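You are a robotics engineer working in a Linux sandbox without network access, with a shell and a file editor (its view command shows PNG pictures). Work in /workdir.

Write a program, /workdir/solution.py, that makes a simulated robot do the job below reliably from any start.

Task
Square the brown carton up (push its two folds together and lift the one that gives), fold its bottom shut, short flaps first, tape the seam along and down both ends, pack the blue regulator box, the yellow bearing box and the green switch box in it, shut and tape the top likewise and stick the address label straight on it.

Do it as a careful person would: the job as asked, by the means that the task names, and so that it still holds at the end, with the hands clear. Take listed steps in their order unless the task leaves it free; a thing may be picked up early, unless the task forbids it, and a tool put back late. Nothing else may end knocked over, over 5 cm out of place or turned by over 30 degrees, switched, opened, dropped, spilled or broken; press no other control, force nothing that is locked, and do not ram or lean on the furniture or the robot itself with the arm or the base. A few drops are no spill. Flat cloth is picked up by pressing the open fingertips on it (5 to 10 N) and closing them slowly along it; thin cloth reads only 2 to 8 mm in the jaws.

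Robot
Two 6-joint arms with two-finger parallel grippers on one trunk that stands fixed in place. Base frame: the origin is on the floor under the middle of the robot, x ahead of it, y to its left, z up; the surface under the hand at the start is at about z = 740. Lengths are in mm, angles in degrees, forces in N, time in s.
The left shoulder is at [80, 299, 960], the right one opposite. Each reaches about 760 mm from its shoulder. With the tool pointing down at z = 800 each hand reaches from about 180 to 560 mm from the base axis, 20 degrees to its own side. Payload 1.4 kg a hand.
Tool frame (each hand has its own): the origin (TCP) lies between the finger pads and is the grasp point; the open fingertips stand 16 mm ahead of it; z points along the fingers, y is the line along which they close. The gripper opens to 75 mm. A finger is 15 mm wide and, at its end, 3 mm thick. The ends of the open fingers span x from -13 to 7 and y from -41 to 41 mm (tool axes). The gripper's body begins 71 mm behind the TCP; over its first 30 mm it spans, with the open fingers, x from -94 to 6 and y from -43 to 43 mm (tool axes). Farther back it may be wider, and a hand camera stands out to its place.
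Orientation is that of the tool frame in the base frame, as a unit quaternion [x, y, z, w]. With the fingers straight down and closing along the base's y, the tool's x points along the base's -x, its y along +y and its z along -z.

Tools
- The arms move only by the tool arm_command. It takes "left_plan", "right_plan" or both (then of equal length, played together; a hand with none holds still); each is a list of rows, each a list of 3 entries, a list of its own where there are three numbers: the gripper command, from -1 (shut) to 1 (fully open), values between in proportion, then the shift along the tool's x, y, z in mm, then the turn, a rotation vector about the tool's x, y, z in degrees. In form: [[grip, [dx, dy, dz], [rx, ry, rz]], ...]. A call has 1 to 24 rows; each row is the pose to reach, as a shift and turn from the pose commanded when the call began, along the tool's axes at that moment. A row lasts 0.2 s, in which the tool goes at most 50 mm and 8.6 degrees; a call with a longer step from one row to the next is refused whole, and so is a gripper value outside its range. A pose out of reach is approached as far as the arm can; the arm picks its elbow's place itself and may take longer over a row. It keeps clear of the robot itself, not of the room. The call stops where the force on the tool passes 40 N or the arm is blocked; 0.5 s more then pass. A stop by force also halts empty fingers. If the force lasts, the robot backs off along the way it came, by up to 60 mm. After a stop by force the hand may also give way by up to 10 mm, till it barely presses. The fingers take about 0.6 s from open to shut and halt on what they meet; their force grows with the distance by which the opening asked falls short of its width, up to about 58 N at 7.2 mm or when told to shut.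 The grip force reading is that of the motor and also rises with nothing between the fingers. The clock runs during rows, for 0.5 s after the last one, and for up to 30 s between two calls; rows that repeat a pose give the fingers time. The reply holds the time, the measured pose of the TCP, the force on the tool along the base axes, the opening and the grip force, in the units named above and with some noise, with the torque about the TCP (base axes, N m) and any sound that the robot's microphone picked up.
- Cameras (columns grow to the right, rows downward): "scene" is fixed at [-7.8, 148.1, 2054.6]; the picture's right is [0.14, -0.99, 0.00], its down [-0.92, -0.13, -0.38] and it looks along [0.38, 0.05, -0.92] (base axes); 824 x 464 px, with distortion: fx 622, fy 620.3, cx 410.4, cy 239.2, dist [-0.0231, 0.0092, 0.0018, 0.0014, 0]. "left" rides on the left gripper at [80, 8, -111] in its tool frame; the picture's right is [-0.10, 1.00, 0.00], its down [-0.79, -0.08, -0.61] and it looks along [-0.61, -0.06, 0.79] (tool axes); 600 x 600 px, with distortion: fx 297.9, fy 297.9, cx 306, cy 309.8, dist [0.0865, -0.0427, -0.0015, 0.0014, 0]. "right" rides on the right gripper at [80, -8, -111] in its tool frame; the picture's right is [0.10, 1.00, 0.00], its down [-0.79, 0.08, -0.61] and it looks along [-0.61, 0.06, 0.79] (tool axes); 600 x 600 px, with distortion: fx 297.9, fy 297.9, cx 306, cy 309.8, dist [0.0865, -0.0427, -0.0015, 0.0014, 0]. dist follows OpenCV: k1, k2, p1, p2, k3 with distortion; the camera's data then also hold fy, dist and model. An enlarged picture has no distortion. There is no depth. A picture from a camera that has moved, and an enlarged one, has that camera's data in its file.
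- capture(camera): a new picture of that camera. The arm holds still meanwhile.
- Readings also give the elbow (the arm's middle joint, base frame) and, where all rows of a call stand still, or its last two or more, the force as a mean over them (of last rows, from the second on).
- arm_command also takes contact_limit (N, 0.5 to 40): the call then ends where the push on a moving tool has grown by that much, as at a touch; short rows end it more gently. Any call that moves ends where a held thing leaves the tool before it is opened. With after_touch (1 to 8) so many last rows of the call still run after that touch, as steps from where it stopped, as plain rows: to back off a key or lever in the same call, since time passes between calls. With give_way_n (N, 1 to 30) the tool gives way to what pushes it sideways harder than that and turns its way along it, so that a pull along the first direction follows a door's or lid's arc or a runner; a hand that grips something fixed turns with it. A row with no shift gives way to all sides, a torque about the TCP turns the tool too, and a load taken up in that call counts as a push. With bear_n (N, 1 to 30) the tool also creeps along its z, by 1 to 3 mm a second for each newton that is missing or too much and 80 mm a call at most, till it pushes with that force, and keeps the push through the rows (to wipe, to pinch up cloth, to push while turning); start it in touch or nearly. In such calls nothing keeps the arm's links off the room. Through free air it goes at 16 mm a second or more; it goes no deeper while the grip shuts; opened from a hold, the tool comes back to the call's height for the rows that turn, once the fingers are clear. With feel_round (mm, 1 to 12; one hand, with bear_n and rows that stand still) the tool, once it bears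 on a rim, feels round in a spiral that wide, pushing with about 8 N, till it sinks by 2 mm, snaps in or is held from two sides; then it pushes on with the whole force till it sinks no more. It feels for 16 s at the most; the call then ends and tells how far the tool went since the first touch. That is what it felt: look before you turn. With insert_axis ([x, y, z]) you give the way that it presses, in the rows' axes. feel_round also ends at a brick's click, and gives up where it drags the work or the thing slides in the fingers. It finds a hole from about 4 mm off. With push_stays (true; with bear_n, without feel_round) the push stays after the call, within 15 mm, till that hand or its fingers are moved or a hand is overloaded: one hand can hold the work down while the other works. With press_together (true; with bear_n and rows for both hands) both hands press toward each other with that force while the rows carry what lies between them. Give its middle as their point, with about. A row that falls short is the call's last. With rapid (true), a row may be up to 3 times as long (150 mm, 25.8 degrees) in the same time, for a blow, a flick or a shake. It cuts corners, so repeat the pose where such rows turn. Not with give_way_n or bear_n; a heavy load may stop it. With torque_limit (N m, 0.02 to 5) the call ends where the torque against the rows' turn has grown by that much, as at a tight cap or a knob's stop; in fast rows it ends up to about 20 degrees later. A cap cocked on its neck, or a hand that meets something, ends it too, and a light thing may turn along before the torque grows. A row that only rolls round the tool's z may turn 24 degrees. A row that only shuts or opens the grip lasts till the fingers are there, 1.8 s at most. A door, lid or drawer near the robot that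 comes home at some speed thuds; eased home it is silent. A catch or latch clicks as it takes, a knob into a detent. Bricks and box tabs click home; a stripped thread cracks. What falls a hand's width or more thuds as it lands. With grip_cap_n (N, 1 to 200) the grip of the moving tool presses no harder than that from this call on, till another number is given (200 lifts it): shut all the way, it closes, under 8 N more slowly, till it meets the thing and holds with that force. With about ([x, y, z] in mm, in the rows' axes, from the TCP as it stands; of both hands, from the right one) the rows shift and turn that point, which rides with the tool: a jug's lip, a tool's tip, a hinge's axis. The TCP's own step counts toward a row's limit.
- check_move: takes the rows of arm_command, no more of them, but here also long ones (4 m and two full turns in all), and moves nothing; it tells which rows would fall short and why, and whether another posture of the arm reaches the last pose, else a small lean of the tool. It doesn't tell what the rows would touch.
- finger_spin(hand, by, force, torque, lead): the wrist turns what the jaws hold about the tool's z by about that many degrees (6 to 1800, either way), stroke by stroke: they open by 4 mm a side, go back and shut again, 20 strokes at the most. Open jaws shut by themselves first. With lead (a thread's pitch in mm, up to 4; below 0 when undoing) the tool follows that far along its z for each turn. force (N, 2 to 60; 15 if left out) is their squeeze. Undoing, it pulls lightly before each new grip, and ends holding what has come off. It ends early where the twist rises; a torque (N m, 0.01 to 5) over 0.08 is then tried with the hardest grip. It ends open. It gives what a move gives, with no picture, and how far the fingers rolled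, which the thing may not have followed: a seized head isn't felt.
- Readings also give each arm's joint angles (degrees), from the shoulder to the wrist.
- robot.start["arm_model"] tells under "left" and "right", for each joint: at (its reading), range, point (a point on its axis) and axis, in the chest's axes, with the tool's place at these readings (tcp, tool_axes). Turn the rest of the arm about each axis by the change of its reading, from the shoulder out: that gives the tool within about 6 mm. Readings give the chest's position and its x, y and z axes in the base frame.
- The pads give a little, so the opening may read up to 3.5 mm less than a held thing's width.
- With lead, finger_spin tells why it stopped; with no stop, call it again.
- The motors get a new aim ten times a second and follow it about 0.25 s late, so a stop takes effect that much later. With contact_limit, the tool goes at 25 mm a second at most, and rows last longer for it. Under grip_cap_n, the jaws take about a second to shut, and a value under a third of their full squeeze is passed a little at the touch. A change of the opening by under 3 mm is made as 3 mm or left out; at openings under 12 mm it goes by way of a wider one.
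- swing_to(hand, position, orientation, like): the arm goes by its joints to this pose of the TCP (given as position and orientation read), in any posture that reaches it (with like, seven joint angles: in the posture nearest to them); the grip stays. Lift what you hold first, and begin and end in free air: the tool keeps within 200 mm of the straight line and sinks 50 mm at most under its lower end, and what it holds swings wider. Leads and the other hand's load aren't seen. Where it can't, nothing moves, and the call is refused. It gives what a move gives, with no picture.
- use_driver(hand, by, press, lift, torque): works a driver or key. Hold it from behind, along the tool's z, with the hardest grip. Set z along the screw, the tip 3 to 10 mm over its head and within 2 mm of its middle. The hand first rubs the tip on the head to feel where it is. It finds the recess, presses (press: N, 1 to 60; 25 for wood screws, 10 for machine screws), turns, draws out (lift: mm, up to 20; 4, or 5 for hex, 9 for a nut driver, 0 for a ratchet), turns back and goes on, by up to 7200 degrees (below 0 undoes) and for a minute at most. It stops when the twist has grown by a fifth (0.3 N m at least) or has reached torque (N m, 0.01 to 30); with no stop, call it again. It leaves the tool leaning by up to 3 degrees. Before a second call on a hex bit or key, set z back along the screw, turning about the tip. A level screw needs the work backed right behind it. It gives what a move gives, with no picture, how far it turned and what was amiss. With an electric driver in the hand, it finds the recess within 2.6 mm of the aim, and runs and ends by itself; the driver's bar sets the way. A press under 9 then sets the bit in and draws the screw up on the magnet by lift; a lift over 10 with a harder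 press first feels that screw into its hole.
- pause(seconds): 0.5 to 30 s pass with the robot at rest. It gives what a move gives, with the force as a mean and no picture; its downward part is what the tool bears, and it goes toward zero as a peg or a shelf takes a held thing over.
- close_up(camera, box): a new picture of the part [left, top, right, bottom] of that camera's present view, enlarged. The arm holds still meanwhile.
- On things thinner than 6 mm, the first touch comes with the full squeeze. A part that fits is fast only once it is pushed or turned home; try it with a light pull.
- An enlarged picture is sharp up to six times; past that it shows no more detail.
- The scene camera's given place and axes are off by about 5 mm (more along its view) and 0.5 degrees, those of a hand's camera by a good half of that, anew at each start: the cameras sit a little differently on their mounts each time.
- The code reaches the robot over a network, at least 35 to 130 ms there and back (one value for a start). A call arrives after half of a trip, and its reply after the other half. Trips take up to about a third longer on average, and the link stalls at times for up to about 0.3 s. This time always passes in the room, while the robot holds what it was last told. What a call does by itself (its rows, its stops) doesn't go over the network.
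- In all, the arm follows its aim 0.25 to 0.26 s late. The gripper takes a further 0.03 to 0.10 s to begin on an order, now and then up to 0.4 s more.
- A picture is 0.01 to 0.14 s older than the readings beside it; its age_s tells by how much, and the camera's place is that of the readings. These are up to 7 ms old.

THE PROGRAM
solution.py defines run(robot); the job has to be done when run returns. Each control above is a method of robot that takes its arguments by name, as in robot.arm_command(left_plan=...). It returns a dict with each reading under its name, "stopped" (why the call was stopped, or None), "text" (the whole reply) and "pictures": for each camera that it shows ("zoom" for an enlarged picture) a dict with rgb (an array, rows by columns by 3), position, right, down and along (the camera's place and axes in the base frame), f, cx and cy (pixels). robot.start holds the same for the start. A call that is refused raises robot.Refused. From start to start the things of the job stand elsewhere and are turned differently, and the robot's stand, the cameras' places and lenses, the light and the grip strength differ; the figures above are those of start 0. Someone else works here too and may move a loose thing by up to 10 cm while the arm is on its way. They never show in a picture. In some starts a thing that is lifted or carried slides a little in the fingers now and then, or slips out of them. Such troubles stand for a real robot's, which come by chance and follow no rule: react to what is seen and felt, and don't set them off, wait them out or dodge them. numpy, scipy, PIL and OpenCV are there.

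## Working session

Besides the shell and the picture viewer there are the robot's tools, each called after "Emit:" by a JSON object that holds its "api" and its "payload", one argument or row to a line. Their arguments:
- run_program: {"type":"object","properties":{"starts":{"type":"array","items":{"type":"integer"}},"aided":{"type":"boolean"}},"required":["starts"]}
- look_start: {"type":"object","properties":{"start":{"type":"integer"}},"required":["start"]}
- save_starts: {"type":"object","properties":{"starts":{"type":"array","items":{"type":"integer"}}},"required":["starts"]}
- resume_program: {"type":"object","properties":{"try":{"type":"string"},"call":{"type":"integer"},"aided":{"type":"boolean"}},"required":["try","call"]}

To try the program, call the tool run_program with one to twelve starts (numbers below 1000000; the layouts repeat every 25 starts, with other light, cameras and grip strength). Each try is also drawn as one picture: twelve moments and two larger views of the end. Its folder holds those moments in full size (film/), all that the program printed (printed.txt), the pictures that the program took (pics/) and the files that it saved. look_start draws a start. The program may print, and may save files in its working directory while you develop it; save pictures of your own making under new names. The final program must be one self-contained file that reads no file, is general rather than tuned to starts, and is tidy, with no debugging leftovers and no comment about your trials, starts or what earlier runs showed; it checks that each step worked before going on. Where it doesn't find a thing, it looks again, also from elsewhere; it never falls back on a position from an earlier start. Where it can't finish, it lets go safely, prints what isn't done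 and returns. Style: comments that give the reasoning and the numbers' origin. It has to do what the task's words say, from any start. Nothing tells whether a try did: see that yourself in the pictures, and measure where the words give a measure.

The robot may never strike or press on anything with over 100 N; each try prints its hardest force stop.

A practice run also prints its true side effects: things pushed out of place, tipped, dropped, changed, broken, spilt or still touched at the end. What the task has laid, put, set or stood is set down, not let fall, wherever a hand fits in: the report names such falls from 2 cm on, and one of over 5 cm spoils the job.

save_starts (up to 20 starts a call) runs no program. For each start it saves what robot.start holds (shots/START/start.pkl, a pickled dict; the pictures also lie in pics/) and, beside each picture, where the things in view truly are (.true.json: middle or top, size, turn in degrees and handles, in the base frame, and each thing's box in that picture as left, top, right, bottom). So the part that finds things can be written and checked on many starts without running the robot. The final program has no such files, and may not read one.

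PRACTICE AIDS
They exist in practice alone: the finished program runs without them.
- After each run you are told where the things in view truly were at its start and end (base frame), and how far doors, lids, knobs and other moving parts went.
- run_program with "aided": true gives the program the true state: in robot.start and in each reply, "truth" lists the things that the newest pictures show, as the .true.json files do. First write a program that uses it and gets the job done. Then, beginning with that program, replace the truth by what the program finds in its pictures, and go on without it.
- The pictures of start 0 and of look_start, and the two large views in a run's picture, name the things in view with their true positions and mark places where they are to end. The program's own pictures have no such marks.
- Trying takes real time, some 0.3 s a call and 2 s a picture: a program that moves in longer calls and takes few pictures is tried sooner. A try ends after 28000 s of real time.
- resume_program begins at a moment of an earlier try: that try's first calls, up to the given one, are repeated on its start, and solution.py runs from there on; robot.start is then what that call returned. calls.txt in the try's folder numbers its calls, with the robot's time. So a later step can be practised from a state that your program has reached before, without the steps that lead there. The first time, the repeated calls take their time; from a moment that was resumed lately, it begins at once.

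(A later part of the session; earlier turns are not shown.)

```bash
cd /workdir; cat src/f_steps.py
```

```text
# ---------------------------------------------------------------------------- getting ready
# A step looks first and returns True if its aim is reached. Otherwise it acts, and `Job.do`
# calls it again.

# Camera place, point looked at and roll for the left hand, mirrored for the right one. Of the
# poses in reach, these leave the least doubt about the fingertips: about 1.3 mm.
CALIBRATION_POSES = (((370, 220, 940), (460, 70), 0), ((290, 320, 990), (520, -130), -120),
                     ((460, 90, 1020), (500, 140), -20), ((450, 380, 940), (550, 20), 40),
                     ((430, 180, 1080), (420, 170), 0), ((340, 300, 910), (550, -50), -20))


def find_carton(job):
    job.arms.rest()
    return job.find(job.carton, radius=450, turn=70)


def calibrate(job):
    """Fit cameras and joint offsets to the flat carton's outline, seen from many postures."""
    def posture(side, eye, target, roll):
        mirror = np.array([1, SIGN[side], 1])
        return looking(eye * mirror, (*target, TABLE) * mirror, roll * SIGN[side])

    arms, carton = job.arms, job.look()
    before = job.seen
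    views = []
    for left, right in zip(CALIBRATION_POSES, CALIBRATION_POSES[::-1]):
        arms.travel(left=posture("left", *left), right=posture("right", *right),
                    jaws=both(lambda side: 75))
        views += [job.picture(side) for side in SIDES]
    place = carton.frame
    if gap(place, job.look().frame)[0] > 8:
        raise Setback("the carton was moved meanwhile")
    support, values = fit(carton, carton.values, before + views, calibrate=True)
    if support < carton.enough:
        raise Setback("the pictures of the carton disagree")
    carton.values = values
    if job.edge is None:
        for view in views:
            view.hide_behind(*carton.block(), TABLE)
        job.edge = table_edge(views)
    return True


def find_tools(job):
    job.find(job.label, radius=560, turn=60)
    job.gun_home = job.find(job.gun, radius=620, turn=180).frame
    return True


# ---------------------------------------------------------------------------- handling the tape gun

def gun_grasp(x, z, backward=False, lean=0):
    return pose((x, -17, z), rot(Y, -lean) @ axes(-Z, X if backward else -X))


# The right wrist can hold the gun upright over the seam only with the backward grasp, and reaches
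# that grasp only when the nose points to the right. So the gun waits that way, beside the work.
TAPING_GRASP = gun_grasp(-34, -5, backward=True, lean=9)
GUN_PARK = spot(430, -470, -90, Gun().height)
# For merely moving it. All keep the fingers' sides clear of the roll, and all reach the park.
CARRYING_GRASPS = ([gun_grasp(-66, -3, False, lean) for lean in (0, 15, 30)]
                   + [gun_grasp(-40, -3, True, lean) for lean in (0, -12, -24)])


def holding_gun(job, G, *loads):
    """The command that holds the gun at G against its weight and other loads."""
    weight = at(G, Gun.MASS_CENTRE), -Gun.WEIGHT * Z
    return bearing("right", G @ job.held["right"][1], weight, *loads)


def grip(job, side, thing, grasp, opening, force, height):
    """Take a thing that lies on the table, with a last look at it from just above."""
    arms = job.arms
    planned = thing.frame
    arms.travel(jaws={side: opening}, **{side: leaned(side, raised(planned @ grasp, height))})
    if not job.sight(thing) or (np.array(gap(planned, thing.frame)) > (20, 10)).any():
        raise Setback(f"the {thing.name} has been moved")
    arms.move(**{side: leaned(side, raised(thing.frame @ grasp, height - 10))})
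    arms.settle(side, thing.frame @ grasp, speed=70)
    if abs(arms.fingers(side, 0, force) - thing.width) > 7:
        arms.fingers(side, opening)
        raise Setback(f"the jaws did not get the {thing.name}")
    job.take(side, thing, grasp)


def take_gun(job, grasp):
    grip(job, "right", job.gun, grasp, 50, 200, 70)
    job.arms.move(right=holding_gun(job, raised(job.gun.frame, 45)), speed=100)


def put_gun(job, G):
    arms, grasp = job.arms, job.held["right"][1]
    arms.travel(right=holding_gun(job, raised(G, 45)))
    arms.move(right=[holding_gun(job, raised(G, 15)), holding_gun(job, G), G @ grasp], speed=60)
    job.let_go("right", 50)
    arms.move(right=leaned("right", raised(G @ grasp, 70)))


def move_gun(job, G):
    """Lay the gun at G; by way of its park if no one grasp is in reach at both places."""
    def room(grasp, goal):
        return min(5, *(margin("right", raised(P @ grasp, up)) for P in (start, goal) for up in (0, 45)))

    job.arms.rest("right")
    start = job.find(job.gun, turn=180).frame
    distance, angle = gap(start, G)
    if distance < 25 and angle < 10:
        return True
    goals = [G] if gap(start, GUN_PARK)[0] < 40 else [G, GUN_PARK]
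    goal, grasp = max(itertools.product(goals, CARRYING_GRASPS), key=lambda way: room(*way[::-1]))
    take_gun(job, grasp)
    put_gun(job, goal)


def put_away(job, side):
    """Set down what a hand still holds after a setback. The label would stick, so it stays."""
    thing, grasp = job.held[side] or (None, None)
    if isinstance(thing, Gun):
        put_gun(job, GUN_PARK)
    elif isinstance(thing, Box):
        put_box_down(job)


# ---------------------------------------------------------------------------- squaring the carton up

SHUT = both(lambda side: 0)


def drag_flat(job):
    """Draw the flat carton to where both hands reach it and nothing is in their way."""
    arms, carton = job.arms, job.look()
    # 154 is the carton's half depth and a finger's width; the left hand needs 130 mm beside it.
    goal = spot(min(job.on_table(445, 0, 85), job.label.values[0] - Label.LENGTH / 2 - 154), 50)
    start = carton.frame
    distance, angle = gap(start, goal)
    if distance < 20 and angle < 5:
        return True
    if abs(start[1, 3] - goal[1, 3]) > 40:
        # Sideways first, so as not to shove the boxes that stand beyond it.
        goal[0, 3] = min(goal[0, 3], start[0, 3])
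    # The soft arms and the fingers' creep leave it a fifth of the way behind, 25 mm at most.
    way = goal[:3, 3] - start[:3, 3]
    beyond = pose(unit(way) * min(25, 10 + norm(way) / 5)) @ goal

    def on_top(side, F, height, force=0):
        place = at(F, (-25, 35 if side == "left" else -170, 12 + height))
        T = with_point(place, F[:3, :3] @ rot(X, -15 * SIGN[side]) @ DOWN)
        return pressing(side, leaned(side, T), -force * Z)

    arms.travel(jaws=SHUT, **both(lambda side: on_top(side, start, 70)))
    job.confirm(carton)
    job.expect(FlatCarton((*goal[:2, 3], 0)))
    arms.move(speed=50, **both(lambda side: [on_top(side, start, 0), on_top(side, start, 0, 5)]))
    arms.move(speed=60, turn=15, **both(lambda side: [
        on_top(side, blend(start, beyond, t), 0, 5) for t in (0.25, 0.5, 0.75, 1)]))
    arms.move(**both(lambda side: on_top(side, beyond, 70)))


def stop_finger(F, lean=45, aside=0, height=0):
    """The left hand's shut fingers on the table, as a stop just beside the left fold."""
    return F @ with_point((0, 127 + aside, height), rot(X, -lean) @ DOWN)


FORWARD = rot(Y, -20) @ DOWN  # the right hand has to reach out to come to the carton's middle


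def open_up(job):
    """Push the two folds together and lift the right one, till the flat carton springs open."""
    arms, carton = job.arms, job.look()
    if isinstance(carton, Carton) and carton.values[3] > 20:
        return True
    F = carton.frame

    def stop(push, lean=45):
        # The table's friction takes the rest of the push.
        return pressing("left", stop_finger(F, lean), F[:3, :3] @ (0, -0.7 * push, -6))

    def finger(inward, height, lean=0):
        return F @ with_point((0, inward - 290, height + 2), rot(X, lean) @ FORWARD)

    def pushing(inward, height, push, lean=0, sunk=0):
        toward_stop = F[:3, :3] @ unit((0, LONG + WIDE - inward, -height))
        return pressing("right", finger(inward + 2, height - sunk, lean), push * toward_stop, (-3, 0, 10))

    def lift(height, push):
        inward = (LONG + WIDE) * (1 - unit((LONG + WIDE, height))[0])
        arms.move(left=stop(push), right=pushing(inward, height, push, -5), speed=50)
        return norm(at(arms.where("left"), FINGERTIP) - at(arms.where("right"), FINGERTIP))

    def arc(corner, push):
        # The finger slides down the wall as that comes upright, so that it keeps to the corner.
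        share = ramp(corner, 30, 80)
        return pushing(WIDE * (1 - cosd(corner)), WIDE * sind(corner), push, 8 - 16 * share, 14 * share)

    arms.travel(left=stop_finger(F, height=70), right=finger(-22, 70), jaws=SHUT)
    job.confirm(carton)
    job.expect(*[Carton([*carton.values[:3], corner, 0, 0, 0, 0], lying=True) for corner in (40, 20)])
    arms.move(left=stop_finger(F, height=18), right=finger(-22, 18))
    arms.move(left=stop_finger(F, height=-16), right=finger(-22, -6), speed=30)
    arms.move(right=[finger(-22, -2), finger(12, -2)], speed=30)
    lift(40, 5)
    for push in (24, 32):
        span = lift(40, 10)
        # So near its dead centre it takes about 20 N, and more if the finger meets the lower
        # layer first. Hence the fold is lifted only just off the table till it gives.
        lift(40, push)
        lift(80, 20)
        if lift(110, 10) < span - 12:  # open by 40 degrees, the folds are 24 mm nearer
            break
    else:
        lift(3, 3)
        raise Setback("the folds did not give")
    arms.move(left=stop(4, 50), right=[arc(corner, 5) for corner in (55, 70, 85, 95, 105)], speed=60)
    arms.move(right=[arc(corner, 0) for corner in (90, 75, 60, 45, 35)] + [finger(-5, 150)], speed=80)
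    arms.move(left=[stop_finger(F, 50, 15, 10), stop_finger(F, 40, 60, 130)])


def astride(F, corner, dip, half=30):
    """The right hand's open jaws astride the right fold, pointing `dip` below level."""
    fold = np.array([-LONG / 2 - WIDE * cosd(corner), 2 + WIDE * sind(corner)])
    across, wall = np.array([sind(dip), cosd(dip)]), -np.array([sind(corner), cosd(corner)])
    # One fingertip lies on the upper wall, the other on the right wall once that is steep enough.
    normal = wall if corner > dip else -across
    middle = np.linalg.solve([(0, 1), normal], [fold[1] + 3 - half * across[1],
                                                3 + normal @ (fold + half * across)])
    return F @ with_point((0, *middle), rot(X, 90 - dip) @ FORWARD)


def square_up(job):
    """The walls spring back by 44 degrees from where they are held, so hold them at 135."""
    arms, carton = job.arms, job.look()
    F, start = carton.frame, carton.values[3]
    if start > 83:
        return True

    def hand(corner, share=1):
        # Inward as long as the wall is low, downward past upright: that way the carton stays put.
        force = (0, np.interp(corner, (0, 30, 60, 90, 130), (4, 4, 5, 3, 0)),
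                 -np.interp(corner, (0, 30, 60, 90, 120, 150), (0, 1, 3, 6, 4, 3)))
        T = astride(F, corner, np.interp(corner, (90, 150), (64, 77)))
        return pressing("right", T, share * F[:3, :3] @ force)

    arms.travel(left=stop_finger(F, 50, 3, 70), right=pose((0, -20, 35)) @ hand(start, 0),
                jaws={"left": 0, "right": 60})
    job.confirm(carton)
    job.expect(*[Carton([*carton.values[:3], corner, 0, 0, 0, 0], lying=True) for corner in (90, 70)])
    arms.move(left=stop_finger(F, 50, 3, 18))
    arms.move(left=stop_finger(F, 50, 3, -16), speed=30)
    arms.move(right=[pose((0, -15, 0)) @ hand(start, 0), hand(start, 0)]
              + [hand(corner) for corner in np.linspace(start + 5, 95, 6)], speed=50)
    arms.move(left=[stop_finger(F, 50, 25, 10), stop_finger(F, 30, 130, 130)])
    # The creases give with a time constant of 3 s. The last 6 degrees only press on the stop.
    arms.move(right=[hand(corner) for corner in (110, 125, 135, 141)], speed=40, wait=11)
    away = pose((0, -40, 60)) @ hand(85, 0)
    try:
        arms.move(right=[hand(corner, 0) for corner in (135, 120, 105, 90)] + [away], speed=60)
    except Setback:  # the robot takes the fold's leaving the open jaws for a slip
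        arms.move(right=away, speed=60)


def stand_up(job):
    """Lift the lying tube by the upper bottom flap, draw it near and roll it onto its far end."""
    arms, carton = job.arms, job.look()
    if not carton.lying:
        return True
    x, y, yaw = job.on_table(435, 10, 110), 10, 15  # where both hands reach the short flaps
    half = 51 + FLAP
    lying_edge = at(carton.frame, (half, 0, 0))
    standing_edge = at(spot(x, y, yaw), (-HALF_WIDTH, 0, 0))

    def tube(way, height, tilt):
        """The tube's middle with its lower far edge so far on its way, and tilted about it."""
        edge = lying_edge + (standing_edge - lying_edge) * way + height * Z
        heading = carton.values[2] + (yaw - carton.values[2]) * way ** 2
        return with_point(edge, rot(Z, heading) @ rot(Y, tilt), (half, 0, -HALF_WIDTH))

    def pinch(K, bend):
        """The left hand on the flap, which is bent up so that the wrist stays in its range."""
        flap = K[:3, :3] @ rot(Y, bend) @ -X
        return pose(at(K, (-51, 35, 86.5)) + 60 * flap, axes(-flap, K[:3, 1]))

    def rim(K, R, depth, low):
        """The open jaws round the flap's edge."""
        return pose(at(K, (-half, 35, 86.5)) + R @ (0, low, depth), R)

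    first = raised(rim(tube(0, 0, 0), pinch(tube(0, 0, 0), 25)[:3, :3], 15, 0), 8)
    arms.travel(left=pose((-35, 0, 15)) @ first, jaws={"left": 75})
    job.confirm(carton)
    job.expect(Carton([x, y + 20, yaw, 85, 0, 0, 0, 0]))
    arms.move(left=first, speed=60)
    arms.move(left=pinch(tube(0, 0, 5), 20), jaws={"left": 0}, speed=50, wait=0.8)
    if not 0.8 < arms.opening("left") < 7:
        raise Setback("the jaws did not get the flap")
    # Hanging from the flap it slopes by 50 degrees; set on its edge, it goes over at 57.
    arms.move(left=[pinch(tube(*stage), bend) for stage, bend in (
        ((0.1, 0, 20), 18), ((0.35, 5, 35), 15), ((0.6, 12, 45), 10), ((1, 12, 50), 8))], speed=80)
    arms.move(left=[pinch(tube(1, -5, 50), 8), pinch(tube(1, -5, 62), -2)], speed=40)
    # It rolls on inside the open jaws; a flap that was bent inward would block the short ones.
    R = pinch(tube(1, 0, 60), 0)[:3, :3]
    arms.move(left=rim(tube(1, 0, 63), R, 25, 0), jaws={"left": 37.5}, wait=0.4)
    arms.move(left=[rim(tube(1, 0, tilt), R, 25, -15) for tilt in (70, 80, 90)], speed=50)
    last = rim(tube(1, 0, 90), R, 25, 0)
    arms.move(left=last, jaws={"left": 75}, wait=0.4)
    arms.move(left=[leaned("left", last @ pose((0, 0, -back))) for back in (30, 60)])


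# ---------------------------------------------------------------------------- sliding and turning it

def clamp(side, K, half, gap=0, force=0, bear=0, pitch=None, lean=25):
    """A hand's shut fingertips on one of two opposite walls, on the y axis of K."""
    s = SIGN[side]
    if pitch is None:  # the hand on the far side has to reach out more
        pitch = np.interp(-s * yaw_of(K), (-50, 0, 50), (-8, -30, -50))
    point = (-3, -3 * s, 16)
< truncated lines 317-486 >
...across the seam. It also leans against the gun, which would tip the carton."""
    point = (-5, 0, 16)
    R = S[:3, :3] @ rot(X, -np.interp(height, (0, 90), (20, 32))) @ axes(-Z, Y)
    return pressing("left", with_point(at(S, (across, 60, height)), R, point),
                    -force * (Z + S[:3, 1] / 7), point)


def hold_shut(job, carton):
    """Press both long flaps down with the left hand, one finger on each, beside the tape's lane."""
    arms, S = job.arms, carton.frame
    between_edges = FLAP * (sind(carton.angle("near")) - sind(carton.angle("far"))) / 2
    arms.travel(left=holder(S, 95), jaws={"left": 75})
    job.confirm(carton)
    stages = [(45, 0, 75), (30, 4, 72), (20, 10, 66), (8, 18, 60)]  # height, force and opening
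    if carton.taped:
        stages = [(-4, 0, 56), (0, 8, 56)]
    arms.settle("left", holder(S, stages[0][0] + 25, 0, between_edges))
    # The creases need 12 N; the rest keeps the carton from sliding under the gun.
    for height, force, opening in stages + [(0, 27, 56)]:
        arms.move(left=holder(S, height, force, between_edges * height / 45), jaws={"left": opening},
                  speed=60)
    if at(inverse(S) @ arms.where("left"), FINGERTIP)[2] > 12:
        raise Setback("the long flaps do not go down")


def run_gun(job, S):
    """Roll tape up the right end wall and along the seam, and cut it at the far edge."""
    arms = job.arms
    seam = S[:3, 1]
    wall = -HALF_LENGTH - 12  # the roller's middle when it touches the wall

    def roller_at(along, height, lean, push=0, down=0):
        """The gun nose down, its handle `lean` ahead; the roller pushes along the seam and down."""
        place = at(S, (across, along, height))
        G = with_point(place, axes(np.cross(Z, seam), -sind(lean) * seam - cosd(lean) * Z), Gun.ROLLER)
        return holding_gun(job, G, (place, down * Z - push * seam))

    def roller():
        return at(inverse(S) @ arms.where("right") @ inverse(TAPING_GRASP), Gun.ROLLER)

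    across = 5  # the gun's weight bends the wrist, which brings the roller so much nearer
    arms.travel(right=roller_at(wall - 40, 20, -12))
    # The tape takes hold only within 15 mm of the seam; it is then heard to rip off the roll.
    for across in (5, 17, -7):
        arms.move(right=[roller_at(wall - 25, height, -12) for height in (-15, -65)], speed=80)
        arms.move(right=[roller_at(wall, -65, -12), roller_at(wall, -65, -12, 5)], speed=30)
        wall = roller()[1]
        arms.move(right=[roller_at(wall, height, -12, 6.5) for height in (-65, -15)], speed=40)
        if arms.heard("rip"):
            break
    else:  # the gun may have slid in the jaws, so it is put down and taken anew
        arms.move(right=[roller_at(wall - 25, -15, -12), roller_at(wall - 40, 40, -12)], speed=80)
        raise Setback("the tape does not take hold")
    # At the top edge the push would fling the roller off the carton, so it creeps up and eases.
    for height in range(-8, 35, 6):
        arms.move(right=roller_at(wall, height, -12, np.interp(height, (-8, 10), (5, 2))), speed=30)
        if roller()[2] > 5:
            break
    arms.move(right=[roller_at(-112, 13, -8, 1, 1), roller_at(-105, 11, -5, 0, 6),
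                     roller_at(-40, 11, 5, 0, 6)], speed=40)
    if roller()[1] < -70:
        raise Setback("the gun did not get over the edge")
    # By now the tape holds the flaps, and the left hand is in the way.
    arms.move(left=[holder(S, 0), pose(20 * seam) @ holder(S, 50)], speed=60)
    arms.rest("left")
    arms.move(right=roller_at(105, 11, 5, 0, 6), speed=60)
    # As the roller drops over the edge, the blade behind it comes down on the tape.
    arms.move(right=[roller_at(140, 11, 5, 0, 3)] + [roller_at(142, -12, 5, 0, down) for down in (2, 6)],
              speed=40)
    arms.move(right=[roller_at(145, 40, 5), roller_at(0, 70, 0)], speed=80)


def tape_seen(job):
    """Whether tape lies down the right end wall, along the seam and down the left end wall.

    Shade and glare change its colour, but it stays warmer than the board beside it, by 0.23 or more.
    """
    S = job.carton.frame

    def taped(points, normal):
        rows = at(S, np.add(points, np.multiply.outer((-8, 8, -42, 42), X)[:, None]))
        contrast = np.zeros(len(points))
        for view in job.seen:
            if unit(view.place()[:3, 3] - rows.mean((0, 1))) @ normal > 0.22:
                warmth = sample(view.map("warmth"), view.project(rows))[..., 0]
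                contrast = np.fmax(contrast, warmth[:2].mean(0) - warmth[2:].mean(0))
        return np.mean(contrast > 0.15) > 0.7

    right, left = [taped([(0, s * HALF_LENGTH, -depth) for depth in range(12, 43, 3)], s * S[:3, 1])
                   for s in (-1, 1)]
    return right, taped([(0, along, 0) for along in range(-110, 111, 5)], Z), left


def tape(job):
    """The gun lays tape well only up a wall, so each end gets a stroke, with a half turn between."""
    if job.look().taped:
        if not tape_seen(job)[0]:
            job.do(place, *TAPING_PLACE)  # where the cameras see both ends
        right, seam, left = tape_seen(job)
        if right and seam and left:
            return True
        if right:
            job.carton.values[2] += 180  # it looks the same both ways round
    job.do(place, *TAPING_PLACE)
    job.do(move_gun, GUN_PARK)
    carton = job.look()
    hold_shut(job, carton)
    shut = Carton([*carton.values[:4], 90, 90, 90, 90], other_end=carton.other_end, taped=True)
    job.expect(shut)
    job.sight(shut)
    take_gun(job, TAPING_GRASP)
    run_gun(job, shut.frame)
    put_gun(job, GUN_PARK)


# ---------------------------------------------------------------------------- packing

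def find_boxes(job):
    for box in job.boxes:
        find_box(job, box)
    return True


def find_box(job, box):
    """Look for a box. Beyond the work area, only the table as far as the boxes is known to be free."""
    job.find(box, radius=300, turn=90)
    job.fence(box.faces(box.values)[..., 1].max() + 8)


def packing_place(job):
    """Within 390 mm of the left shoulder, or the hand would not reach over the rim."""
    x = job.on_table(395, 100, 60)
    return x, min(100 + 1.8 * (x - 395), 170), 0


def surroundings(job, box, place):
    """The blocks round a box, with the carton at this place give or take 20 mm."""
    T, half = job.carton.but(place).block()
    others = [block for name, block in job.arms.blocks.items() if name not in (box.name, "carton")]
    return others + [(T, half + 20)]


def box_grasp(job, box, place):
    """The most upright grasp of a box that is in reach and has room, and its tilt; or None."""
    height = box.size[2] / 2
    blocks = surroundings(job, box, place)
    on_tool = np.vstack([hand_balls(box.opening), CAMERA_BALLS])
    other_arm = arm_balls("right", joints_for("right", REST["right"]))
    turns = range(0, 360, 90 if box.size[0] == box.size[1] else 180)
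    choices = itertools.product(range(-55, 56, 5), range(-15, 16, 5), (0, 8, -8), turns)
    for tilt, crook, skew, turn in sorted(choices, key=lambda c: np.abs(c[:3]) @ (0.1, 0.25, 0.2) + 3 * bool(c[0])):
        # The fingertips stay 4 mm above the table; the box aligns itself between the jaws.
        grasp = pose((0, 0, max(height - 14, 20 - height) + 0.4 * abs(crook)),
                     rot(Z, turn + skew) @ rot(X, crook) @ DOWN @ rot(Y, tilt))
        way = [raised(box.frame @ grasp, up) for up in (0, 50)]
        if min(margin("left", T) for T in way) > 5:
            balls = np.vstack([moved_balls(way[0], on_tool), arm_balls("left", joints_for("left", way[0]))])
            if clearance(balls, blocks, other_arm) > -2:  # the balls are fatter than the hand
                return grasp, tilt
    return None, None


def draw_nearer(job, box):
    """Hook the fingers over the far upper edge of a box that cannot be grasped, and pull it in.

    A far one comes toward the shoulder, for the reach's sake; a near one not toward the table's edge.
    """
    arms, B = job.arms, box.frame
    outward = unit((B[:3, 3] - arm_base("left") - np.interp(B[0, 3], (450, 650), (380, 0)) * X) * (1, 1, 0))
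    reach = (box.size[:2] / 2 / (np.abs(outward @ B[:3, :2]) + 1e-6)).min()
    point = (7, 0, 2)
    T = with_point(at(B, (0, 0, box.size[2] / 2)) + (reach + 8) * outward,
                   axes(sind(50) * outward - cosd(50) * Z, -outward), point)
    pulled = pose(-115 * outward) @ T
    arms.travel(left=pose(45 * Z - 15 * outward) @ T, jaws={"left": 25})
    job.confirm(box)
    arms.move(left=[raised(T, 10), T, pressing("left", T, -2 * Z, point)], speed=50)
    arms.move(left=pressing("left", pulled, -2 * Z - 2 * outward, point), speed=60)
    box.values[:2] -= 100 * outward[:2]
    arms.move(left=[pose(8 * outward + 10 * Z) @ pulled, raised(pulled, 60)])


def take_box(job, box, grasp):
    """Lift a box; returns by how much the hand is off its middle, along the tool's x."""
    grip(job, "left", box, grasp, box.opening, 20, 50)  # 20 N hold it surely and do not dent it
    off = at(inverse(box.frame @ grasp), job.arms.where("left")[:3, 3])[0]
    job.arms.move(left=raised(box.frame @ grasp, 50))
    return off


def put_box_down(job):
    """Set the held box down where it can be taken from straight above, well clear of the rest."""
    arms = job.arms
    box, grasp = job.held["left"]
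    blocks = surroundings(job, box, packing_place(job)) + [job.carton.block()]
    places = [spot(job.on_table(x, y, 55), y, yaw, box.height) for x in range(350, 511, 20)
              for y in range(300, 481, 20) for yaw in (0, 90, 180, 270)]
    places = [B for B in places if (B @ grasp)[1, 1] > 0.9 and margin("left", B @ grasp) > 3]
    B = max(places, key=lambda B: min(
        [norm(np.maximum(np.abs(at(inverse(T), B[:3, 3])) - half, 0)) for T, half in blocks]
        + [110]) - 0.1 * B[0, 3])
    arms.travel(left=leaned("left", raised(B @ grasp, 50)))
    arms.move(left=B @ grasp, speed=60)
    job.let_go("left", box.opening)
    arms.move(left=leaned("left", raised(B @ grasp, 60)))


def fetch(job, box):
    """Bring a box nearer to where it can be taken from straight above."""
    y = box.values[1]
    if y < job.carton.values[1] + HALF_LENGTH + 75:
        job.do(place, job.before_feeder(425), np.clip(y - 240, -120, -10), 0)
    grasp = box_grasp(job, box, job.carton.values[:3])[0]
    if grasp is None:
        return draw_nearer(job, box)
    take_box(job, box, grasp)
    put_box_down(job)


def pack(job, box, lane, floor):
    """Set a box into the carton, `lane` beyond its middle and `floor` above the table."""
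    arms = job.arms
    find_box(job, box)
    grasp, tilt = box_grasp(job, box, packing_place(job))
    # A tilted hand would not fit into the carton, and an arm that reaches behind it leans on the flaps.
    if grasp is None or tilt or box.values[1] < packing_place(job)[1] + HALF_LENGTH + 50:
        return fetch(job, box)
    job.do(place, *packing_place(job), 60)
    off = take_box(job, box, grasp)
    # The hand is 86 mm wide, so it leans toward the carton's middle.
    crook = -8 * np.sign(lane)
    T = spot(*job.carton.values[:3]) @ pose((lane, 0, floor + box.size[2] / 2 + grasp[2, 3] + 2),
                                             rot(Y, crook) @ axes(-Z, Y)) @ pose((off, 0, 0))
    above = [leaned("left", pose((*T[:2, 3], TABLE + up), T[:3, :3])) for up in (232, 140)]
    arms.travel(left=above[0])
    job.confirm(job.carton)
    arms.move(left=[above[1], raised(T, 15)], speed=120)
    arms.move(left=T, speed=40)
    job.let_go("left", arms.opening("left") + 7)
    arms.move(left=[T @ pose((0, 0, -35)), *above[::-1]], speed=120)
    # Glare may take all colour from its top, but without the box the board would show there.
    view = job.picture("left")
    top = view.project(at(raised(box.frame, floor), face_points(box.local[:1])))
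    return np.nan_to_num(sample(view.map("board"), top)[:, 0]).mean() < 0.4


# ---------------------------------------------------------------------------- the label

LABELLING_PLACE = (405, 230, 0, 75)  # leaves the right arm room to lie low behind the label


def at_label(L, along, height):
    """The right hand with its jaws above and below the label's plane, so far from its near end.

    It points 25 degrees down, which keeps its camera above the carton's top.
    """
    return L @ pose((along - Label.LENGTH / 2, 0, height), rot(Y, 25) @ axes(X, Y))


def peel_label(job):
    """Pinch the end that stands out of the feeder and draw the label straight off."""
    arms, label = job.arms, job.label
    if job.held["right"]:
        arms.rest("right")
        if fit(label, label.values, job.views(label))[0] < label.enough:
            return True
        job.held["right"], arms.carried["right"] = None, np.zeros((0, 4))
    L = job.find(label).frame
    arms.travel(right=at_label(L, -63, 60), jaws={"right": 44})
    job.confirm(label)
    # Rather too high than too low: the upper finger would strike the feeder's bar as it shuts.
    arms.settle("right", at_label(L, -40, 17))
    arms.settle("right", at_label(L, 0, 17), speed=50)
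    job.take("right", label, at_label(pose(), 0, 0))
    arms.fingers("right", 0, 5)
    arms.fingers("right", 0, 200)
    arms.move(right=[at_label(L, -back, height)
                     for back, height in ((33, 20), (73, 27), (113, 37), (133, 100))], speed=40)
    arms.blocks["feeder"] = label.block()


def stick_label(job):
    """Lay the label along the middle of the near long flap and press it on with the left hand."""
    arms, S = job.arms, job.look().frame
    L = S @ pose((-FLAP / 2, 0, 0), rot(Z, 90))

    def thumb(along, height, force=0):
        R = S[:3, :3] @ rot(X, -25) @ axes(-Z, Y)
        return pressing("left", with_point(at(L, (along, 0, height)), R), -force * Z)

    if not job.held["right"]:
        label = job.find(Label((*L[:2, 3], yaw_of(L)), L[2, 3]), radius=60)
        if abs(wrap(label.values[2] - yaw_of(L), 180)) > 8:
            raise Unfinished("the label, which is on but askew")
        return True
    # It droops by 20 degrees, so its far end lands first and the hand draws back as it comes down.
    arms.travel(right=at_label(L, 22, 110))
    job.confirm(job.carton)
    arms.settle("right", at_label(L, 22, 85), speed=50)
    arms.move(right=[at_label(L, *stage) for stage in ((11, 50), (3, 28), (0, 10))], speed=30)
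    arms.travel(left=thumb(35, 60), jaws={"left": 45})
    arms.move(left=[thumb(35, 10), thumb(35, 0), thumb(35, 0, 8)], speed=50)
    job.held["right"], arms.carried["right"] = None, np.zeros((0, 4))
    arms.fingers("right", 12)
    arms.move(right=[at_label(L, -30, 16), at_label(L, -55, 40)], speed=30)
    arms.move(right=at_label(L, -170, 100))
    arms.move(left=[thumb(35, 0), thumb(35, 25)] + [
        thumb(along, height, force) for along in (0, -40)
        for height, force in ((25, 0), (0, 0), (0, 8), (0, 0), (25, 0))], speed=50)
    arms.move(left=thumb(-40, 80))
```

```bash
cd /workdir; sed -n 310,490p src/f_steps.py
```

```text
def clamp(side, K, half, gap=0, force=0, bear=0, pitch=None, lean=25):
    """A hand's shut fingertips on one of two opposite walls, on the y axis of K."""
    s = SIGN[side]
    if pitch is None:  # the hand on the far side has to reach out more
        pitch = np.interp(-s * yaw_of(K), (-50, 0, 50), (-8, -30, -50))
    point = (-3, -3 * s, 16)
    T = K @ with_point((0, s * (half + gap), 0), rot(Y, pitch) @ rot(X, -s * lean) @ DOWN, point)
    return pressing(side, T, -s * force * K[:3, 1] + bear * Z, point)


def place(job, x, y, yaw, room=100, slack=15):
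    """Slide the standing carton between two fingertips; a wide turn takes several holds.

    Its middle stays `room` inside the table's edge. A flap that it stands on would drop over that.
    """
    arms, carton = job.arms, job.look()
    turn = yaw - carton.values[2]
    x = job.on_table(x if abs(turn) < 25 else job.before_feeder(x), y, room)
    if norm(carton.values[:2] - (x, y)) < slack and abs(turn) < 0.4 * slack:
        return True
    # The line between the fingertips can lie within 55 degrees of the base's y.
    holds = [(np.clip(axis + turn, -55, 55) - axis, axis, half)
             for quarter, half in ((0, HALF_LENGTH), (90, HALF_WIDTH))
             for axis in [wrap(carton.values[2] + quarter, 180)] if abs(axis) < 62]
    turn, axis, half = min(holds, key=lambda hold: abs(turn - hold[0]))
    # Tape is slippery, so the end walls are taken beside its lane.
    offset = pose((-35 if half == HALF_LENGTH else 0, 0, 0))
    start = spot(*carton.values[:2], axis, carton.height - 30)
    end = spot(x, y, axis + turn, carton.height - 30)
    force = 5 if carton.other_end else 3.5  # packed, it is heavier

    def hand(side, K, gap=0, force=0, height=0):
        return clamp(side, raised(K @ offset, height), half, gap, force)

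    arms.travel(jaws=SHUT, **both(lambda side: hand(side, start, 30, height=75)))
    job.confirm(carton)
    job.expect(carton.but((x, y, carton.values[2] + turn)))
    arms.move(**both(lambda side: hand(side, start, 20)))
    arms.move(speed=50, **both(lambda side: [hand(side, start), hand(side, start, 0, force)]))
    arms.move(speed=100, turn=30, **both(lambda side: [
        hand(side, blend(start, end, t), 0, force) for t in np.linspace(0, 1, 10)[1:]]))
    arms.move(speed=80, **both(lambda side: hand(side, end, 20)))
    arms.move(**both(lambda side: hand(side, end, 30, height=75)))


def tumble(job):
    """Turn the carton a quarter over, by letting it swing between two fingertips off its middle."""
    arms, carton = job.arms, job.look()
    if carton.other_end and not carton.lying:
        return True
    if not carton.lying:
        job.do(place, job.before_feeder(440), -10, 0)
        carton = job.carton
    x, y = carton.tube(carton.values)[:2, 3]
    yaw = carton.values[2]
    if carton.lying:
        # Held at the open end, it comes upright. The rows are x, height and the hands' pitch.
        way = ((-57, 100, -45), (-57, 135, -22), (-57, 165, 0), (-30, 145, 0), (0, 125, 0), (0, 107, -8))
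        after = Carton([x, y, yaw, 90, 0, 0, 0, 0], other_end=90)
    else:
        # Held near the robot, it comes to lie with the open end that way.
        way = ((-45, 135, -48), (-45, 180, -25), (-45, 208, -12), (-20, 180, -12), (20, 160, -12),
               (20, 135, -12))
        after = Carton([x + 25, y, yaw, 90, 0, 0, 0, 0], lying=True, other_end=90)

    def hand(side, row, gap=0, force=0, bear=0, height=0):
        K = spot(x, y, yaw) @ pose((row[0], 0, row[1] + height))
        return clamp(side, K, HALF_LENGTH, gap, force, bear, row[2], 40)

    arms.travel(jaws=SHUT, **both(lambda side: hand(side, way[0], 30, height=100)))
    job.confirm(carton)
    job.expect(after)
    arms.move(**both(lambda side: hand(side, way[0], 15)))
    # 10 N on each wall carry its 1.2 N surely, and still let it turn.
    arms.move(speed=50, **both(lambda side: [hand(side, way[0], 0, force) for force in (0, 3, 10)]))
    arms.move(speed=60, wait=0.6, **both(lambda side: [hand(side, row, 0, 10, 1) for row in way[1:3]]))
    arms.move(speed=60, **both(lambda side: [
        hand(side, row, 0, 10, bear) for row, bear in zip(way[3:], (0.8, 0.5, 0))]))
    arms.move(speed=80, **both(lambda side: hand(side, way[-1], 25)))
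    arms.move(**both(lambda side: hand(side, way[-1], 40, height=100)))


# ---------------------------------------------------------------------------- folding the flaps

def edge_force(inward, angle, stiffness):
    """The force on a flap's edge that holds it at this angle.

    A crease (N m per radian) yields past 11 degrees, to 0.36 of its stiffness. The untaped
    carton shears under any level push, so the force is as nearly downward as 7.5 N allow.
    """
    bend = max(angle, 6)
    across = stiffness * np.radians(min(bend, 11 + 0.36 * (bend - 11))) / FLAP * 1000
    across = min(across, 8.8)  # any more, the wrist trails so far that the robot takes it for blocked
    along = min(across * cosd(angle) / sind(max(angle, 1)), np.sqrt(max(7.5 ** 2 - across ** 2, 0)))
    return (across * (cosd(angle) * inward - sind(angle) * Z)
            - max(along, 0) * (sind(angle) * inward + cosd(angle) * Z))


def on_edge(side, carton, flap, angle, share=1, height=0, yaw=0, lane=0):
    """A hand with the straight side of its shut fingers across a flap's edge."""
    crease, inward = carton.crease(flap)
    outward = sind(angle) * Z - cosd(angle) * inward
    edge = crease + FLAP * (sind(angle) * inward + cosd(angle) * Z) + 1.5 * min(1, angle / 45) * outward
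    if flap == "far":  # it can only be drawn toward the hand
        heading, slant = -inward, np.interp(angle, (0, 40, 90), (68, 62, 52))
    else:
        heading, slant = inward, np.interp(angle, (0, 45, 90, 112, 135, 150), (78, 72, 60, 50, 34, 22))
    R = rot(Z, yaw) @ axes(sind(slant) * heading - cosd(slant) * Z, -Z)
    point = np.subtract(FINGER_BACK, (0, 0, np.interp(angle, (0, 90), (20, 14))))
    T = with_point(edge + height * Z + lane * carton.frame[:3, 0], R, point)
    force = edge_force(inward, angle, 1.15 if flap in ("near", "far") else 0.72)
    return pressing(side, T, share * force, point)


def fold_short_flaps(job):
    """Fold both at once, so that their pushes cancel, and as far in as they go."""
    arms, carton = job.arms, job.look()
    if min(carton.angle("left"), carton.angle("right")) > 70:
        return True

    def hand(side, angle, share=1, height=0):
        yaw = SIGN[side] * np.interp(angle, (30, 90), (20, 6))
        # Over the packed boxes the fingers have room only beyond the middle.
        return on_edge(side, carton, side, angle, share, height, yaw, 20 if carton.other_end else 0)

    arms.travel(jaws=SHUT, **both(lambda side: hand(side, 0, 0, 40)))
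    job.confirm(carton)
    job.expect(carton.but(left=88, right=88))
    arms.move(speed=30, **both(lambda side: [hand(side, 0, 0, -5), hand(side, 0)]))
    # Held for 7 s at their stop, they spring back just to level and let the long flaps pass.
    angles = (10, 20, 30, 45, 60, 75, 90, 105, 120, 130, 138)
    arms.move(speed=50, wait=7, **both(lambda side: [hand(side, angle) for angle in angles]))
    # Shut flaps are hard to see, but the fingers tell: at the stop they are 80 mm below the rim.
    depths = both(lambda side: carton.height - at(arms.where(side), FINGERTIP)[2])
    job.expect(carton.but(**both(lambda side: np.interp(depths[side], (35, 70), (60, 88)))))
    arms.move(speed=100, **both(lambda side: [hand(side, angle, 0, 3) for angle in (138, 120, 100, 80)]
                                + [hand(side, 60, 0, 70)]))


# Any nearer, the hand on the near flap would meet the trunk. Folding draws it 25 mm toward the edge.
FOLDING_PLACE = (440, -30, 10, 125)


def fold_long_flap(job, flap):
    """Fold it shut once. It springs back half way, low enough for one hand to shut both."""
    if job.look().angle(flap) > 38:
        return True
    job.do(place, *FOLDING_PLACE, 15 if flap == "near" else 35)
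    arms, carton = job.arms, job.carton
    side, yaw = ("right", 15) if flap == "near" else ("left", -30)

    def hand(angle, share=1, height=0):
        return {side: on_edge(side, carton, flap, angle, share, height, yaw)}

    def way(angles, *manner):
        return {side: [hand(angle, *manner)[side] for angle in angles]}

    start = max(carton.angle(flap), 0)
    arms.travel(jaws={side: 0}, **hand(start, 0, 45))
    job.confirm(carton)
    job.expect(carton.but(**{flap: 48}), carton.but(**{flap: 25}))
    arms.move(**hand(start, 0, 15))
    arms.move(speed=40, **hand(start, 0, -5))
    angles = [start] + [angle for angle in (5, 10, 15, 20, 30, 40, 50, 60, 70, 80, 90) if angle > start]
    arms.move(speed=50, wait=4, **way(angles))
    arms.move(**way((80, 60, 40), 0, 10))
    arms.move(**hand(30, 0, 50))


# ---------------------------------------------------------------------------- taping

TAPING_PLACE = (425, -50, 17)  # here the gun reaches from the right end wall to the far edge


def holder(S, height, force=0, across=0):
    """The left hand, its jaws across the seam. It also leans against the gun, which would tip the carton."""
    point = (-5, 0, 16)
    R = S[:3, :3] @ rot(X, -np.interp(height, (0, 90), (20, 32))) @ axes(-Z, Y)
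    return pressing("left", with_point(at(S, (across, 60, height)), R, point),
                    -force * (Z + S[:3, 1] / 7), point)
```

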